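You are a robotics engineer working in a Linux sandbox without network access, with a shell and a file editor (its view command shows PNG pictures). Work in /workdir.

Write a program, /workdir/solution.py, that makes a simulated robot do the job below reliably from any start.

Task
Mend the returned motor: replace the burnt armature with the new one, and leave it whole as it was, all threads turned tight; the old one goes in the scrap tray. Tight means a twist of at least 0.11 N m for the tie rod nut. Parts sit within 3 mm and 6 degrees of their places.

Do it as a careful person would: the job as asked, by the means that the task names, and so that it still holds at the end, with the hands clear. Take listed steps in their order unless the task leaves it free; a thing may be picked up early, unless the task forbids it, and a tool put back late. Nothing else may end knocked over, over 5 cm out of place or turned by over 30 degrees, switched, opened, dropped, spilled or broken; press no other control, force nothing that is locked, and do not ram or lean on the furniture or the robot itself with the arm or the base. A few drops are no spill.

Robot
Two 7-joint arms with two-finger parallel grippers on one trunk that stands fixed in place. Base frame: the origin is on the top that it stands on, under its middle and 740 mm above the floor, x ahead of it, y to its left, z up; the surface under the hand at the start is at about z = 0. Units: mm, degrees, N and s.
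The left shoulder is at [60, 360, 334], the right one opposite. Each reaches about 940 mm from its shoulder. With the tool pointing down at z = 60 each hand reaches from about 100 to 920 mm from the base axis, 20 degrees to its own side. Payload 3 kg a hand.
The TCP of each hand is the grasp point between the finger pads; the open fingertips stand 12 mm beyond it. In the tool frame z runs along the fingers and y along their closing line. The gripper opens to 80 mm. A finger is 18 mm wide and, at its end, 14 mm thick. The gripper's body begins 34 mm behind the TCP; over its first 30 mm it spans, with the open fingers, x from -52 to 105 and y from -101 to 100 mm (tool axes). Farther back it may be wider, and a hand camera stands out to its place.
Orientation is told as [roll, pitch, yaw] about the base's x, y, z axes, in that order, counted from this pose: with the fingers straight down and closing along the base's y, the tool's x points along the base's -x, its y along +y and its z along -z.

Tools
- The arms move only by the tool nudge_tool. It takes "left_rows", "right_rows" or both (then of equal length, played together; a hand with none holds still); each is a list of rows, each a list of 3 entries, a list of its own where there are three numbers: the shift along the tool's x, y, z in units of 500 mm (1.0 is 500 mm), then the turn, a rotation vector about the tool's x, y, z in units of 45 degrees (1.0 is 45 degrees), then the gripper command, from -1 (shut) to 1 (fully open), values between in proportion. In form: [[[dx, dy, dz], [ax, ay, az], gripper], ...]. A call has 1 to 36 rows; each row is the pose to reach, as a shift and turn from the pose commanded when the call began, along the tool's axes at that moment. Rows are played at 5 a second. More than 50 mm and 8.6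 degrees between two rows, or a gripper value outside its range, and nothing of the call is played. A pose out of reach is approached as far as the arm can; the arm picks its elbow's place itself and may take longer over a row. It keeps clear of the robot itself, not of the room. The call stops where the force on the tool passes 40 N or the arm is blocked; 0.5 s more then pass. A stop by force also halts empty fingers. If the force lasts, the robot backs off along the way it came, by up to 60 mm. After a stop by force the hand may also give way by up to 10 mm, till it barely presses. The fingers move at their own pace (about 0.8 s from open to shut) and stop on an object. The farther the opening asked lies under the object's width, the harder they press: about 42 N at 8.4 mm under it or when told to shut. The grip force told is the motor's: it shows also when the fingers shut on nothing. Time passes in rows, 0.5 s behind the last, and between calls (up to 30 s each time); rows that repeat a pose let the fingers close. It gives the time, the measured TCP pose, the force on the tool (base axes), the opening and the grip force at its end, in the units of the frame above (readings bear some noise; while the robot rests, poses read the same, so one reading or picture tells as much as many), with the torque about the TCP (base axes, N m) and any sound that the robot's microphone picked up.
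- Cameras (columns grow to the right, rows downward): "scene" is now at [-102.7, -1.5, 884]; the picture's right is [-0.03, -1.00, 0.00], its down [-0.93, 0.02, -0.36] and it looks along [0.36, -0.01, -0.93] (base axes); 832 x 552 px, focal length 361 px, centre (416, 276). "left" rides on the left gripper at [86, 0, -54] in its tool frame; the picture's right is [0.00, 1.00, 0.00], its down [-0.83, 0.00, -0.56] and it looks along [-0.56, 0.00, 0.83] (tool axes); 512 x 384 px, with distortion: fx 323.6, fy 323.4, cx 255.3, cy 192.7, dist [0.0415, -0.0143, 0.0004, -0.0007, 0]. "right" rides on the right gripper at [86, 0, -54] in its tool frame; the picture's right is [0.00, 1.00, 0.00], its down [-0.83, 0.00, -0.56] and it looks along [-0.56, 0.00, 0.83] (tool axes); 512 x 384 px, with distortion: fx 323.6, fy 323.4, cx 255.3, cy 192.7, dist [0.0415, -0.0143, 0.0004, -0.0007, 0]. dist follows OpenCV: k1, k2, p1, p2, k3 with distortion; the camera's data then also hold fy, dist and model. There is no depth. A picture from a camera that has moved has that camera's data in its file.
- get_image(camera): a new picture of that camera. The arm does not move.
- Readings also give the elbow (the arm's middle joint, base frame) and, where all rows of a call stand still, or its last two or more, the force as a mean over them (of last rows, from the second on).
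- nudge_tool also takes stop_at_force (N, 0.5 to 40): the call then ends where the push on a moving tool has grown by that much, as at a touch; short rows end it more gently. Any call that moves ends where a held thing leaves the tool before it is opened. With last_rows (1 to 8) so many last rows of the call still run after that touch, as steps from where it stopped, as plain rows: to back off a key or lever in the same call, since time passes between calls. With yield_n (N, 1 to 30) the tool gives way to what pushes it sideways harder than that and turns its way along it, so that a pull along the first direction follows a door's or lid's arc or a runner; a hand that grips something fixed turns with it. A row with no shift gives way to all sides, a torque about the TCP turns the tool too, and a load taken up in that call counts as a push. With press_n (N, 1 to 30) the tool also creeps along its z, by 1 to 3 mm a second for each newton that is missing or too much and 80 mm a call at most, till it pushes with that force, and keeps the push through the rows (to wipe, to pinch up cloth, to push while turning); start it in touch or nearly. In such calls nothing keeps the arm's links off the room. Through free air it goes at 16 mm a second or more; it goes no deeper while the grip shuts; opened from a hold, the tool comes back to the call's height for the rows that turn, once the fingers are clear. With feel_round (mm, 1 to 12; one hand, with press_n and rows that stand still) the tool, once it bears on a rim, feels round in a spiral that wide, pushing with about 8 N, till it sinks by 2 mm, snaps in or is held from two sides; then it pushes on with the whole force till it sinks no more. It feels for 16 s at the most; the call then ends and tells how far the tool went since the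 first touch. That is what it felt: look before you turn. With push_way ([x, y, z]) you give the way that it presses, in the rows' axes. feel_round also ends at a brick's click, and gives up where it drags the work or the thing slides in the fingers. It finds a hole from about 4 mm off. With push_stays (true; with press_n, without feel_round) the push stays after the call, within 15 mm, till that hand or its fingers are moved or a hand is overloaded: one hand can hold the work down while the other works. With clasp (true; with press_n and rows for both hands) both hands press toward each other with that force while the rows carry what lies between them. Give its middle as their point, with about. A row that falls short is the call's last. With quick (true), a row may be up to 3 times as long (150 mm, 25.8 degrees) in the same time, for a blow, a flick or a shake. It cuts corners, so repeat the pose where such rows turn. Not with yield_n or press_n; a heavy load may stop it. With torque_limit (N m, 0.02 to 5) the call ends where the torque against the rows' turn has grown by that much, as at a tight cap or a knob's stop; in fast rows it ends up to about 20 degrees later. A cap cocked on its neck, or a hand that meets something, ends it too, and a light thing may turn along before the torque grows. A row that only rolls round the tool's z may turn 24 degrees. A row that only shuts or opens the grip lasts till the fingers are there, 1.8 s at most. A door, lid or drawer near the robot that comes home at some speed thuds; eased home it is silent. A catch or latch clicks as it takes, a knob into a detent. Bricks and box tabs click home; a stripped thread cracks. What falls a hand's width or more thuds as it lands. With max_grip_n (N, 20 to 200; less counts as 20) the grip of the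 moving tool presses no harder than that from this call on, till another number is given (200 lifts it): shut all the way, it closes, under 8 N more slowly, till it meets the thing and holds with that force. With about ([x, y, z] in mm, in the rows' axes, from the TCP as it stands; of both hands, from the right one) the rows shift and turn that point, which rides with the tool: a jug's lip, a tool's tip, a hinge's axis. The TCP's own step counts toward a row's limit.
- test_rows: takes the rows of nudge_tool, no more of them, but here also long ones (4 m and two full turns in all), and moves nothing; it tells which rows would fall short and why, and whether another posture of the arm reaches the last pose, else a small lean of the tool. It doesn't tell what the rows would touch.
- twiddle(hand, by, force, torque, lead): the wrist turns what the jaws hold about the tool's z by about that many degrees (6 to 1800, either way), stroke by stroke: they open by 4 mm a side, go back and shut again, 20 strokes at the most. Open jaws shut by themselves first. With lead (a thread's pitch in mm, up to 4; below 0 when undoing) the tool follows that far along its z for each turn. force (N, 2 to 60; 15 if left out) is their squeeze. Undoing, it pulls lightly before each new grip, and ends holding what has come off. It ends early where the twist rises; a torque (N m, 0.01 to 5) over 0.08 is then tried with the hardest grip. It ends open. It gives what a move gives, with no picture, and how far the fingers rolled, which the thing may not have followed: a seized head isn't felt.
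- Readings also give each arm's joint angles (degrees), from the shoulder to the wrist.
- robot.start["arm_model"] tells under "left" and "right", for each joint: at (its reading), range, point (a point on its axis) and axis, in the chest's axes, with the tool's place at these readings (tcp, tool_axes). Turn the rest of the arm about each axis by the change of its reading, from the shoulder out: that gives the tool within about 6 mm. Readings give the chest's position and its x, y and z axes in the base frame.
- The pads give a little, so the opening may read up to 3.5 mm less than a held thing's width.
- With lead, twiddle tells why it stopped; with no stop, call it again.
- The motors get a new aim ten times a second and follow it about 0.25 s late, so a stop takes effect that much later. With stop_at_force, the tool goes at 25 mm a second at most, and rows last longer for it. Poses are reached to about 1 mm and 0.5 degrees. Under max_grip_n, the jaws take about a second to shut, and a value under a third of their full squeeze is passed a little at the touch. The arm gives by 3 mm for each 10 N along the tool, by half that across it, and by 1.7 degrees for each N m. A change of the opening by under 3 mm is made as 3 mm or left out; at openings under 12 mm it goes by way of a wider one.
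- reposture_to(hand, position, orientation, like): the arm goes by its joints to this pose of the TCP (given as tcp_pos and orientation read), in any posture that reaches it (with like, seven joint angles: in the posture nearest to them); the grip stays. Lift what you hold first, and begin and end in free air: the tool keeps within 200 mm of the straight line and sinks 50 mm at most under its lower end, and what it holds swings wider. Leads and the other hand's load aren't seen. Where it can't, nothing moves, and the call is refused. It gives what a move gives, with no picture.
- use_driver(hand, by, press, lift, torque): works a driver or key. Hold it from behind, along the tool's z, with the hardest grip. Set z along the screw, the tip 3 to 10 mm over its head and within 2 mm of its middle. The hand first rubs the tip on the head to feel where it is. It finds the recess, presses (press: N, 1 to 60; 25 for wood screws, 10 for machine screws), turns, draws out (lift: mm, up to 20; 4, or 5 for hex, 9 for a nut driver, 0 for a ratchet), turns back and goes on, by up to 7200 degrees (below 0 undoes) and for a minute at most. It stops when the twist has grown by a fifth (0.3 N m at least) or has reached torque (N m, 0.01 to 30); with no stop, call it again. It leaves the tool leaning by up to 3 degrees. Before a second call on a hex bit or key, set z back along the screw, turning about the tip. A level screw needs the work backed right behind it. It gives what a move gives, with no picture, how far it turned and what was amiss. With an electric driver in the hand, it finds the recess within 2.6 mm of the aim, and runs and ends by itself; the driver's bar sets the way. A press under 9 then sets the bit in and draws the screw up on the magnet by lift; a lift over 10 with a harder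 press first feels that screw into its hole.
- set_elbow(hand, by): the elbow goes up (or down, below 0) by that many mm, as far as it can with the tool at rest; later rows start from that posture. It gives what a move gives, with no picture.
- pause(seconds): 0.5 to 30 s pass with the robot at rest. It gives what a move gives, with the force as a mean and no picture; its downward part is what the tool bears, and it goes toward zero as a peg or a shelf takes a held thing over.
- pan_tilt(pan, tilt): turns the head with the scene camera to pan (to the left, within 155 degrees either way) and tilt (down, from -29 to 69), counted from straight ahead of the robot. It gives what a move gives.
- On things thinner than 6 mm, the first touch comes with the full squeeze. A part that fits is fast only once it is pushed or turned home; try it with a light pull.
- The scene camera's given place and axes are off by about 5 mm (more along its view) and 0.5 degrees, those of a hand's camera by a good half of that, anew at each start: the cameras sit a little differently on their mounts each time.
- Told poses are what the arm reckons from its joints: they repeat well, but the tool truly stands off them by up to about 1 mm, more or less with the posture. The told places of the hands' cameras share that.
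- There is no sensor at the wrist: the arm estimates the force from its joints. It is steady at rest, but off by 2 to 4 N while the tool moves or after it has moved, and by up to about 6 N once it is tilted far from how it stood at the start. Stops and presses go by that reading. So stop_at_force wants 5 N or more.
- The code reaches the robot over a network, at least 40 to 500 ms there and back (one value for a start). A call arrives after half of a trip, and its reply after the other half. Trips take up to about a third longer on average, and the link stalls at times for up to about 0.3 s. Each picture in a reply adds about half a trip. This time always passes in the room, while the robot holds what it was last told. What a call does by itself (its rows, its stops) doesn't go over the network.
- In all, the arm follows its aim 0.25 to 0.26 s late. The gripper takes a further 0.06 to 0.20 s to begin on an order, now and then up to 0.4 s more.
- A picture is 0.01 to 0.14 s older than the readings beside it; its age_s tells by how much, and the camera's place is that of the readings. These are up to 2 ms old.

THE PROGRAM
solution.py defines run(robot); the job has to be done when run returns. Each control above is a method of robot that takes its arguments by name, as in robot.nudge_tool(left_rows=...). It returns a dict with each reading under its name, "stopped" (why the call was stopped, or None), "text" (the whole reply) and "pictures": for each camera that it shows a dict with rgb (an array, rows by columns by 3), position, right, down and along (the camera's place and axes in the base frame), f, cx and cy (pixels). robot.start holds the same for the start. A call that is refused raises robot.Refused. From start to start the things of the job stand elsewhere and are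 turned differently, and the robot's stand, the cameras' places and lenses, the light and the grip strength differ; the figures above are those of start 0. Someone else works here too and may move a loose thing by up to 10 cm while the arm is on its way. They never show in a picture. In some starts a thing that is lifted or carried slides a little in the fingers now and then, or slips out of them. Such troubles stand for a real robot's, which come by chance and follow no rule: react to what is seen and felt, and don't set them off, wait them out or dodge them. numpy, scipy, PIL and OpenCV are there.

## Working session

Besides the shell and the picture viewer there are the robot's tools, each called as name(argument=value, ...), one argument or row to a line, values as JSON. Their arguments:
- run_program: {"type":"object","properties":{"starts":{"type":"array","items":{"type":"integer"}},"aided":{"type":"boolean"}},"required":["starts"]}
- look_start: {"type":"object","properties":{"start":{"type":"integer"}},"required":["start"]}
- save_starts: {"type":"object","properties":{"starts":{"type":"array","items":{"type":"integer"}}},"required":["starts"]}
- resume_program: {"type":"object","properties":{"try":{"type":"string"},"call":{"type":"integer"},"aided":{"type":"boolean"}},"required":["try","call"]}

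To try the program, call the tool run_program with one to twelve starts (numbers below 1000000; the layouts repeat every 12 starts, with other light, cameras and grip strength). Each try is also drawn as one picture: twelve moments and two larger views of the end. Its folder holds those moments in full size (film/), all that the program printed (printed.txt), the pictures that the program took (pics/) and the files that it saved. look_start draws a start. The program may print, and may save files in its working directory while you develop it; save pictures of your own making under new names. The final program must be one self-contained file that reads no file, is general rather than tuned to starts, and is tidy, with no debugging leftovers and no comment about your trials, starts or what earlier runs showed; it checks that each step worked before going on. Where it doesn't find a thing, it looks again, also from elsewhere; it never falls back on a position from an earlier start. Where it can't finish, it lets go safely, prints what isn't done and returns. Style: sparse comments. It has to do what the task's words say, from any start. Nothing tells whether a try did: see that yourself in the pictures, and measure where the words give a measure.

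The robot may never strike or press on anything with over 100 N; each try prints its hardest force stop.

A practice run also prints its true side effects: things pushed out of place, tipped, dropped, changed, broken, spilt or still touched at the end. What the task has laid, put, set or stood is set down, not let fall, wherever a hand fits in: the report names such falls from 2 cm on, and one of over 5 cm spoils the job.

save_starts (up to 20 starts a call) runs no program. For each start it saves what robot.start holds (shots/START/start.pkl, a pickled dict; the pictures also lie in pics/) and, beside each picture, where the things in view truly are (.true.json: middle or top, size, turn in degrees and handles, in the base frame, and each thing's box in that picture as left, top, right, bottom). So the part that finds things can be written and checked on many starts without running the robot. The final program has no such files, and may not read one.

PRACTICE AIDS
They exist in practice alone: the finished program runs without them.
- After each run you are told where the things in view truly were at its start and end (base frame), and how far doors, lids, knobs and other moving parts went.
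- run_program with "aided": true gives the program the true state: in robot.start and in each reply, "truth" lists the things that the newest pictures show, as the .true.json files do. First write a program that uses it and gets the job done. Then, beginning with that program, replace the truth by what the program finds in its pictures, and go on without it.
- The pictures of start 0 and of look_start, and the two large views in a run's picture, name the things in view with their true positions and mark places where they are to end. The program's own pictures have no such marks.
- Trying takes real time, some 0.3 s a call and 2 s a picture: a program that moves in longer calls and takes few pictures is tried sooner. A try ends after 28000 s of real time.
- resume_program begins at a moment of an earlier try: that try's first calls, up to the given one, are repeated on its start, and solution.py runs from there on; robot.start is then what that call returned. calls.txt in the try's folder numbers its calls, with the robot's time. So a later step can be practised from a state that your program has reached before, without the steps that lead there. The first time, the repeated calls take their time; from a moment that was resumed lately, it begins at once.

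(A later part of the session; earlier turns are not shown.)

```bash
cd /workdir; cat dev/vis.py dev/sheet.py; ls runs/014_start1 runs/014_start1/pics | head -60; tail -30 runs/014_start1/log.txt; cat /tmp/t2.py
```

```text
import numpy as np, cv2, json
def load(path):
    d = json.load(open(path.replace('.png', '.json')))
    d['rgb'] = cv2.imread(path)[:, :, ::-1].copy()
    return d
def project(pic, P):
    A = np.array([pic['right'], pic['down'], pic['along']], float)
    c = (np.asarray(P, float) - pic['position']) @ A.T
    x, y = c[..., 0] / c[..., 2], c[..., 1] / c[..., 2]
    k1, k2, p1, p2, k3 = pic.get('dist', [0] * 5)
    r2 = x * x + y * y; s = 1 + k1 * r2 + k2 * r2 * r2
    xd = x * s + 2 * p1 * x * y + p2 * (r2 + 2 * x * x); yd = y * s + p1 * (r2 + 2 * y * y) + 2 * p2 * x * y
    return np.stack([pic['f'] * xd + pic['cx'], pic.get('fy', pic['f']) * yd + pic['cy']], -1)
def ortho(pic, o, u, v, ru, rv, res, grid=5):
    U, V = np.meshgrid(np.arange(-ru, ru, res), np.arange(-rv, rv, res))
    P = np.array(o, float) + U[..., None] * np.array(u, float) + V[..., None] * np.array(v, float)
    m = project(pic, P).astype(np.float32)
    im = cv2.remap(pic['rgb'], m[..., 0], m[..., 1], cv2.INTER_CUBIC)
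    im = (255 * (im / 255.) ** 0.7).astype(np.uint8)
    if grid:
        for a in np.arange(-(ru // grid) * grid, ru, grid):
            for b in np.arange(-(rv // grid) * grid, rv, grid):
                cv2.circle(im, (int((a + ru) / res), int((b + rv) / res)), 2 if (a == 0 or b == 0) else 1, (255, 255, 0) if a % 10 == 0 and b % 10 == 0 else (0, 200, 255), -1)
    return im
import sys,glob
from PIL import Image, ImageDraw
# usage: sheet.py out cols scale rot180(0/1) files...
out,cols,sc,r=sys.argv[1],int(sys.argv[2]),float(sys.argv[3]),int(sys.argv[4])
fs=sys.argv[5:]
ims=[]
for f in fs:
    im=Image.open(f).convert('RGB')
    if r: im=im.rotate(180)
    im=im.resize((int(im.width*sc),int(im.height*sc)),Image.LANCZOS)
    ImageDraw.Draw(im).text((3,3),f.split('/')[-1],fill=(255,255,0))
    ims.append(im)
w=max(i.width for i in ims);h=max(i.height for i in ims)
W=Image.new('RGB',(w*cols,h*((len(ims)+cols-1)//cols)))
for i,im in enumerate(ims): W.paste(im,((i%cols)*w,(i//cols)*h))
W.save(out)
runs/014_start1:
calls.txt
film
film.png
log.txt
pics
printed.txt
solution.py

runs/014_start1/pics:
170_right.json
170_right.png
171_left.json
171_left.png
[290.3  69.3 339. ] [ 0.3 -0.4 -2.8] 17.7 28.8   R [290.3  68.  279.7] [-0.9 -3.3  1.9]
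[290.1  69.6 339.8] [ 0.4 -0.3 -6.5] 17.7 28.7   R [290.3  68.3 280.5] [-1.2 -3.4  5.5]
[290.3  69.6 340.6] [ 0.8  0.  -9.4] 17.7 29.5   R [290.4  68.7 281.2] [-1.2 -3.3  8.5]
[290.3  69.6 342.1] [  1.1   0.6 -13.8] 17.7 29.1   R [290.5  68.8 282.7] [-1.3 -3.4 13.3]
[290.3  69.6 344.1] [  1.    1.1 -15.6] 17.7 29.3   R [290.6  68.9 283.2] [-0.8 -3.4 15.4]
[290.   69.9 345.6] [  1.2   0.4 -15.9] 17.7 29.2   R [290.6  69.1 283.1] [-0.5 -2.7 15.4]
[290.6  69.4 347.9] [  0.1   0.9 -15.7] 17.7 28.8   R [290.9  68.9 283.1] [ 0.6 -3.2 15.5]
[290.7  69.5 349.4] [  0.3   0.4 -15.7] 17.7 28.6   R [290.7  69.1 283.1] [ 0.5 -2.5 15.5]
[290.5  69.2 357.2] [ 0.4 -0.1 -0.1] 17.7 29.0   R [290.4  67.6 278.5] [ 0.1 -3.2 -0.5]
[290.8  69.1 359. ] [ 0.  0. -1.] 17.7 28.8   R [290.4  67.7 278.8] [ 0.  -3.4 -0.5]
[290.8  69.3 360.2] [ 0.1 -0.1 -0.9] 17.7 29.1   R [290.4  67.7 278.7] [ 0.  -3.2 -0.5]
[290.7  69.2 362.7] [ 0.6 -0.1 -1.6] 17.7 28.5   R [290.4  67.7 278.8] [ 0.1 -3.2 -0.4]
[290.7  69.3 364.7] [ 0.   0.1 -1.3] 17.7 28.7   R [290.4  67.7 278.8] [ 0.1 -3.3 -0.5]
[290.8  69.3 366.7] [ 0.  -0.4 -1.2] 17.7 28.8   R [290.4  67.7 278.7] [ 0.2 -3.2 -0.6]
    motor housing [210.0, -150.0, 76.0] [76.0, 48.0, 92.0] -90.0 0 [30.0, 122.0]
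    new armature [317.0, -256.0, 15.0] [30.0, 30.0, 100.0] 134.0 90 [0.0, 30.0]
    brush ring [290.0, 69.0, 301.0] [74.0, 44.0, 12.0] -90.0 0 [295.0, 307.0]
    brass spacer [290.0, 68.0, 321.0] [12.0, 12.0, 8.0] -90.0 0 [317.0, 325.0]
    rear bearing [290.0, 69.0, 357.0] [19.0, 18.0, 7.0] -90.0 0 [353.0, 360.0]
    end shield [230.0, -30.0, 14.0] [74.0, 45.0, 27.0] -90.0 0 [0.0, 27.0]
    tie rod nut [130.0, -60.0, 7.0] [15.0, 14.0, 14.0] 19.0 0 [0.0, 14.0]
    tie rod nut [130.0, -19.0, 7.0] [15.0, 14.0, 14.0] -19.0 0 [0.0, 14.0]
    burnt armature [290.0, 68.0, 287.0] [30.0, 30.0, 100.0] -90.0 0 [237.0, 338.0]
import sys,glob,json,time; sys.path.insert(0,'dev')
from vis import load
exec(open('src/1_shapes.py').read())
np.set_printoptions(suppress=True,precision=2,linewidth=200)
for d in sorted(glob.glob('runs/017_start*')):
    T=json.load(open('dev/layouts.json'))[str(int(d[-2:])%12)]
    m=level(T['motor housing']['centre'],0)
    fs=sorted(glob.glob(d+'/pics/*left.png'))[1:]; P=[load(x) for x in fs]
    sh=np.zeros(3); Rs={1:frame(0),3:frame(-180),2:frame(-90),4:frame(-250)}
    for it in range(2):
        V={i:View(P[i],Rs[i]@sh,272) for i in Rs}
        G={i:V[i].refine(MOTOR,m,90,10) for i in Rs}; F={i:V[i].pinpoint(MOTOR,G[i]) for i in Rs}
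        c=(F[1].place+F[3].place)/2
        sh+=Rs[1].T@(c-F[1].place)
    print(d[-2:],'shift',sh,'c',(c-m)[:2],'others',(F[2].place-c)[:2],(F[4].place-c)[:2],'yaw',np.array([F[i].yaw for i in Rs]),'outline',np.array([G[i].score for i in Rs]),((G[1].place+G[3].place)/2-c)[:2])
```

```bash
cd /workdir; grep -l twiddle runs/00*/solution.py; for r in 005 006 007 008; do echo == $r; sed -n '/^def run/,$p' runs/${r}_start1/solution.py | head -40; grep -i -h "twiddle\|rolled\|STOP" runs/${r}_start1/log.txt runs/${r}_start1/printed.txt 2>/dev/null | cut -c1-260 | head -14; done
```

```text
runs/005_start1/solution.py
runs/007_start1/solution.py
runs/008_start1/solution.py
runs/009_start1/solution.py
== 005
def run(robot):
    np.set_printoptions(suppress=True, precision=2, linewidth=200)
    g = Rig(robot)
    a, b = g.left, g.right
    b.go([330, -520, 380], frame()); g.show(b)
    a.go([250, -100, 330], frame(0, 0, -45)); g.show(a)
    tgt = np.array([210, -119, 170.]); R = frame(0, 0, -45)
    a.go(tgt, R); g.show(a, 'first')
    g.call('pause', seconds=1); g.show(a, 'pause')
    for i in range(4):
        a.go(tgt, R); g.show(a, 'corr')
    for d in [0.2, 0.2, 0.2, 0.2, 0.2, -0.2, -0.2, -0.2, -0.2, -0.2, 0, 0]:
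        g.call('nudge_tool', left_rows=[[[d / 500, 0, 0], [0, 0, 0], 1]]); g.show(a, 'step %.1f' % d)
    for d in [20, -20, 20, -20]:
        g.call('nudge_tool', left_rows=[[[0, 0, -d / 500], [0, 0, 0], 1]]); g.show(a, 'z %.1f' % d)
    for i in range(3):
        a.go(tgt, R); g.show(a, 'corr')
    a.jaws(30); g.show(a); a.shot()
    a.go([210, -119, 130], R, step=10); a.go([210, -119, 130], R); g.show(a); a.shot()
    r = g.call('twiddle', hand='left', by=-720, force=30, lead=-0.7); print(r['text']); g.show(a)
    r = g.call('get_image', camera='left'); print([t for t in r['truth'] if 'nut' in t['name']])
fingers rolled: -720.0
== 006
def run(robot):
    g = Rig(robot)
    a, b = g.left, g.right
    b.go([330, -480, 380], frame())
    a.go([300, -120, 300], frame(0, 0, -90)); a.jaws(30)
    R = frame(0, -50, 90)
    b.go(view_pose([300, -120, 300], 200, R) + [0, -40, 0], R); g.show(b); b.shot()
    b.go(view_pose([300, -120, 300], 175, R), R); g.show(b); b.shot()
    a.go(None, frame(0, 0, -45)); b.shot()
    a.jaws(80); b.shot()
    a.go(None, frame(0, 0, 0)); b.shot()
    a.go([250, -60, 330], frame(0, 0, -45))
    R = frame(0, -10, 80)
    b.go([240, -400, 260], R); g.show(b); b.shot()
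    a.jaws(26)
    n = np.array([210, -119, 130.])
    a.go(n + [0, 0, 40], frame(0, 0, 0))
    a.go(n + [0, 0, 40], frame(0, 0, -90)); g.show(a)
    a.go(n + [0, 0, 40], frame(0, 0, -170)); g.show(a)
    a.go(n, step=10); g.show(a)
    op = 24 / 40 - 1
    for k in range(3):
        p0, R0 = a.cp, a.cR
        a.jaws(0, max_grip_n=25); g.show(a, 'shut')
        a.play([(p0 + [0, 0, 0.7 * 23 * i / 360], rot('z', 23 * i) @ R0) for i in range(1, 13)]); g.show(a, 'turned')
        a.jaws(24)
        p1, R1 = a.cp, a.cR
        a.play([(p1, rot('z', -23 * i) @ R1) for i in range(1, 13)]); g.show(a, 'back')
        b.shot(); g.truth('nut', 'shield')
STOP 12 nudge_tool stopped in row 4 (right hand): the force on the tool passed its limit at 44 N (the readings are from after the stop) (hand on the other arm); the commanded pose is now the measured one
  extra 12 {'stops so far': '1, the hardest at 44 N'}
  extra 14 {'stops so far': '1, the hardest at 44 N'}
  extra 15 {'stops so far': '1, the hardest at 44 N'}
  extra 17 {'stops so far': '1, the hardest at 44 N'}
  extra 18 {'stops so far': '1, the hardest at 44 N'}
  extra 19 {'stops so far': '1, the hardest at 44 N'}
  extra 20 {'stops so far': '1, the hardest at 44 N'}
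  extra 21 {'stops so far': '1, the hardest at 44 N'}
  extra 22 {'stops so far': '1, the hardest at 44 N'}
  extra 23 {'stops so far': '1, the hardest at 44 N'}
  extra 24 {'stops so far': '1, the hardest at 44 N'}
  extra 25 {'stops so far': '1, the hardest at 44 N'}
  extra 27 {'stops so far': '1, the hardest at 44 N'}
== 007
def run(robot):
    g = Rig(robot)
    a, b = g.left, g.right
    b.go([240, -430, 260], frame(0, -10, 80)); g.show(b); b.shot()
    a.go([250, -60, 330], frame(0, 0, -45))
    a.jaws(26)
    n = np.array([210, -119, 130.])
    R = frame(0, 0, -90)
    a.go(n + [0, 0, 40], R); g.show(a)
    a.go(n + [0, 0, 10], R); g.show(a)
    a.go(n, R, step=10); g.show(a)
    for k in range(4):
        r = g.call('twiddle', hand='left', by=-1440, force=25, lead=-0.7); g.show(a, 'tw')
        b.shot(); g.truth('nut', 'shield', 'hous')
        if a.read('finger_force') > 5:
            break
    log(r['text'])
    a.go(a.cp + [0, 0, 25], step=5); g.show(a); a.shot(); b.shot(); g.truth('nut', 'shield', 'hous')
  extra 8 {'fingers rolled': -840.0, 'strokes': 6}
  extra 10 {'fingers rolled': -890.0, 'strokes': 6}
STOP 12 twiddle it has come off its thread and is still held
  extra 12 {'fingers rolled': -540.0, 'strokes': 4}
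fingers rolled: -540.0
stopped: it has come off its thread and is still held
== 008
def run(robot):
    g = Rig(robot)
    a, b = g.left, g.right
    R = frame(0, 0, -20)
    def put(x, y, z, w, R=R):
        a.go([a.cp[0], a.cp[1], 175], step=8); g.show(a, 'lifted'); a.shot(); g.truth('')
        a.go([x, y, 175], R); a.go([x, y, z + 8]); a.go([x, y, z - 4], step=2, stop_at_force=6, free=False); g.show(a, 'down')
        a.jaws(w); a.go([x, y, 175])
    a.go([210, -119, 163], R); a.go([210, -119, 134], step=10); a.jaws(0, max_grip_n=25)
    put(130, -60, 15, 26)
    n = np.array([210, -181, 130.])
    a.go(n + [0, 0, 45], frame(0, 0, -90)); a.go(None, frame(0, 0, -250)); a.go(n, step=10); g.show(a)
    op = 23 / 40 - 1
    for k in range(10):
        p0, R0 = a.cp, a.cR
        up = np.array([0, 0, 0.7 / 360])
        rows = [(p0, R0, -1)] + [(p0 + up * 22 * i, rot('z', 22 * i) @ R0, -1) for i in range(1, 13)]
        p1, R1, _ = rows[-1]
        if k < 9:
            rows += [(p1, R1, -1), (p1, R1, op)] + [(p1, rot('z', -22 * i) @ R1, op) for i in range(1, 13)]
        a.play(rows, free=k < 9); g.show(a, 'stroke')
    put(130, -20, 15, 26)
    a.jaws(70)
    a.go([210, -150, 175], frame(0, 0, -90)); a.shot(); a.go([210, -150, 110], step=10); g.show(a); a.jaws(0); g.show(a); a.shot()
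    a.go([210, -150, 125], step=2, free=False); g.show(a); a.shot()
    put(200, -20, 22, 70, frame(0, 0, -90))
    m = np.array([210, -150, 100.])
    for R, d, t in [(frame(0, 0, -90), 150, m), (frame(0, 34, -90), 150, m), (frame(0, -25, -90), 150, m), (frame(0, -25, -45), 150, m), (frame(0, 0, 0), 150, m)]:
        a.go(view_pose(t, d, R), R); g.show(a); a.shot()
    g.truth('')
STOP 8 nudge_tool stopped in row 7 (left hand): the force on the tool changed by as much as was asked; the commanded pose now lies on the row's line, as far along as the tool got
```

```bash
cd /workdir; grep -h -i "fall short\|test_rows" runs/*/log.txt runs/*/printed.txt | cut -c1-330 | sort | uniq | head -8; grep -n "test_rows" -A3 runs/*/solution.py | head -20; head -20 runs/008_start1/calls.txt
```

```text
{'stopped': None, 'text': "left hand would fall short: row 4 (row 4: the arm would meet the robot's body; short by 41.0 mm and 0.0 degrees; no clear posture reaches the last pose from here; it does with the tool turned by [0.0, 30.0, 0.0] degrees about the base axes)", 'left hand would fall short': "row 4 (row 4: the arm would m
{'stopped': None, 'text': 'left hand would fall short: row 2, 3, 4 (row 2: joint 4 at its end (1 is at the shoulder); short by 33.0 mm and 0.0 degrees; no clear posture reaches the last pose from here)', 'left hand would fall short': 'row 2, 3, 4 (row 2: joint 4 at its end (1 is at the shoulder); short by 33.0 mm and 0.0 degrees
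runs/015_start2/solution.py:155:        r = robot.test_rows(left_rows=rows)
runs/015_start2/solution.py-156-        print({k: v for k, v in r.items() if k not in ('truth',)})
1 2.7 s nudge_tool
2 2.9 s get_image
3 5.2 s nudge_tool
4 6.5 s nudge_tool
5 8.4 s nudge_tool
6 9.3 s nudge_tool
7 10.4 s nudge_tool
8 73.8 s twiddle
9 74.0 s get_image
10 145.1 s twiddle
11 145.3 s get_image
12 188.2 s twiddle
13 188.4 s get_image
14 190.2 s nudge_tool
15 190.4 s get_image
16 190.8 s get_image
17 192.8 s nudge_tool
18 194.1 s nudge_tool
19 195.6 s nudge_tool
20 197.5 s nudge_tool
```

```bash
cd /workdir; cat /tmp/t1.py; echo ------; cat /tmp/p2.py; sed -n '/^def run/,$p' solution.py
```

```text
import sys,glob,json,time; sys.path.insert(0,'dev')
from vis import load
exec(open('src/1_shapes.py').read())
np.set_printoptions(suppress=True,precision=2,linewidth=200)
for d in sorted(glob.glob('runs/017_start*'))+sorted(glob.glob('runs/016*'))[:2]:
    T=json.load(open('dev/layouts.json'))[str(int(d[-2:])%12)]
    m=level(T['motor housing']['centre'],0); ar=T['new armature']; t0=time.time()
    v=View(load(d+'/pics/007_scene.png'))
    f=v.search(MOTOR,np.array([220.,-50,0]),250); o='%s motor %.2f %s %.0f'%(d[-2:],f.score,(f.place-m)[:2],f.yaw)
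    t=T['scrap tray']; f=v.search(TRAY,np.array([220.,100,0]),350); o+=' | tray %.2f %s %.0f'%(f.score,(f.place-(t.get('centre') or t.get('top')))[:2],wrap(f.yaw-t['yaw'],180))
    t=next(x for n,x in T.items() if 'leaflet' in n); f=v.match(LEAFLET,np.array([370.,-100,0]),np.arange(-30,31,3.),250,4,8);f=v.refine(LEAFLET,f.place,f.yaw,20); o+=' | leaf %.2f %s %.0f'%(f.score,(f.place+96.5*along(f.yaw)-t['centre'])[:2],f.yaw-t['yaw']-90)
    c=np.array(ar['centre'])+5*along(ar['yaw']);f=v.search(ARMATURE,np.array([220.,-150,0]),300); o+=' | arm %.2f %s %.0f'%(f.score,(f.place-c)[:2],wrap(f.yaw-ar['yaw']-180))
    print(o,'%.1fs'%(time.time()-t0))
    if '017' not in d: continue
    fs=sorted(glob.glob(d+'/pics/*left.png'))[1:]; V=[View(load(x),rows=272) for x in fs]
    F=[V[i].refine(NUTS_ON,m,90,8) for i in (1,3,2)]
    o='    nuts '+' '.join('%.2f %s %.1f'%(f.score,(f.place-m)[:2],f.yaw) for f in F)+' mean %s'%((F[0].place+F[1].place)/2-m)[:2]
    for i in (0,5):
        f=V[i].search(ARMATURE,m,250); o+=' | arm %.2f %s %.0f'%(f.score,(f.place-c)[:2],wrap(f.yaw-ar['yaw']-180))
    print(o,'%.1fs'%(time.time()-t0))
------
import sys,glob,json,time,pickle; sys.path.insert(0,'dev')
for f in ('1_shapes','2_arm','3_bench'): exec(open(f'src/{f}.py').read())
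np.set_printoptions(suppress=True,precision=1,linewidth=200)
class Rb: start=pickle.load(open('shots/1/start.pkl','rb'))
rig=Rig(Rb); L,R=rig.left,rig.right
Arm.reaches=lambda *a:True
SIDE=Grasp(CORE_RADIUS*UP-2*frame(180,25)[:,2],30,46,180,25)
ims=[]
for s,T in json.load(open('dev/things.json')).items():
    b=Bench(); b.things={n:Fit(1,np.array(p),y) for n,(p,y) in T.items()}; t0=time.time(); m=b.things['motor'].place; b.things['left bin']=Fit(1,m+[335,520,0],0); b.things['right bin']=Fit(1,m+[335,-520,0],0)
    a=b.things['armature']; d=b.merit(R,SIDE,a.place,a.yaw,['armature'])
    print(s,'direct %.0f'%d,end=' ')
    if d<8:
        g=b.best_grasp(L,armature_grasps(),'armature'); print('merit %.0f room %.0f'%(b.merit(L,g,a.place,a.yaw,['armature']),b.hand_room(*g.pose(a.place,a.yaw),g.opening,['armature'])),g.site,g[1:],end=' ')
        f=b.free_spots('armature',[(L,g._replace(cost=0)),(R,SIDE)])[0]; print('->',round(f.score),f.place,f.yaw,end=''); b.things['armature']=f
    print()
    a=b.things['armature']; p,ax=SIDE.pose(a.place,a.yaw); keep=p+hand_points(46)@ax.T
    for n,w,h in (('first nut',15,15),('second nut',15,15),('shield',45,22),('bearing',19,13),('spacer',12,14),('ring',44,16)):
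        f=b.free_spots(n,[(L,Grasp(h*UP,w,w+16))],keep)[0]; b.things[n]=f; print('   ',n,round(f.score),f.place[:2],f.yaw,end=';')
    print('\n    after: side %.0f'%b.merit(R,SIDE,a.place,a.yaw,['armature']),[round(float(b.merit(L,Grasp(h*UP,w,w+16),b.things[n].place,b.things[n].yaw,[n]))) for n,w,h in (('first nut',15,15),('second nut',15,15),('shield',45,22),('bearing',19,13),('spacer',12,14),('ring',44,16))],'%.1fs'%(time.time()-t0))
    X,Y=np.meshgrid(np.arange(520,-20,-2.),np.arange(450,-450,-2.),indexing='ij')
    im=sum((b.room(np.stack([X,Y,0*X+z],-1)[...,None,:])<0)*60 for z in (2,10,25,100)).astype(np.uint8); im=np.dstack([im]*3)
    for q in keep[keep[:,2]<60]: cv2.circle(im,(int((450-q[1])/2),int((520-q[0])/2)),1,(0,0,255),-1)
    ims.append(cv2.copyMakeBorder(im,2,2,2,2,0,value=(0,255,0)))
cv2.imwrite('/tmp/s.png',np.vstack([np.hstack(ims[i:i+3]) for i in range(0,12,3)]))
def run(robot):
    import json
    g = Rig(robot)
    a, b = g.left, g.right
    T = lambda n: next((t for t in g.last['truth'] if t['name'] == n), None)
    for arm, y in ((b, -560), (a, 520)):
        arm.go([min(arm.cp[0], 470), arm.cp[1], max(arm.cp[2], 320)], step=25)
        arm.go([330, y, 400], frame())
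    g.call('pan_tilt', pan=0, tilt=62); g.call('get_image', camera='scene')
    json.dump(g.last['truth'], open('truth.json', 'w'))
    m = np.array(T('motor housing')['centre']); ar = np.array(T('new armature')['centre'])
    a.go([290, 100, 380], frame(0, 0, -90))
    a.go([m[0], m[1], 300], frame(0, 0, -90)); a.shot()
    a.go(None, frame(0, 0, -10))
    for z in (185,):
        for yaw in (0, -90, -180, -250):
            a.go([m[0], m[1], z], frame(0, 0, yaw)); a.shot(); g.show(a)
    a.go([m[0], m[1], 220], frame(0, 0, -170)); a.go(None, frame(0, 0, -90))
    a.go([np.clip(ar[0], 190, 280), max(ar[1] + 20, -250), 220], frame(0, 0, -90)); a.shot(); g.show(a)
    log(g.last.get('truth'))
```

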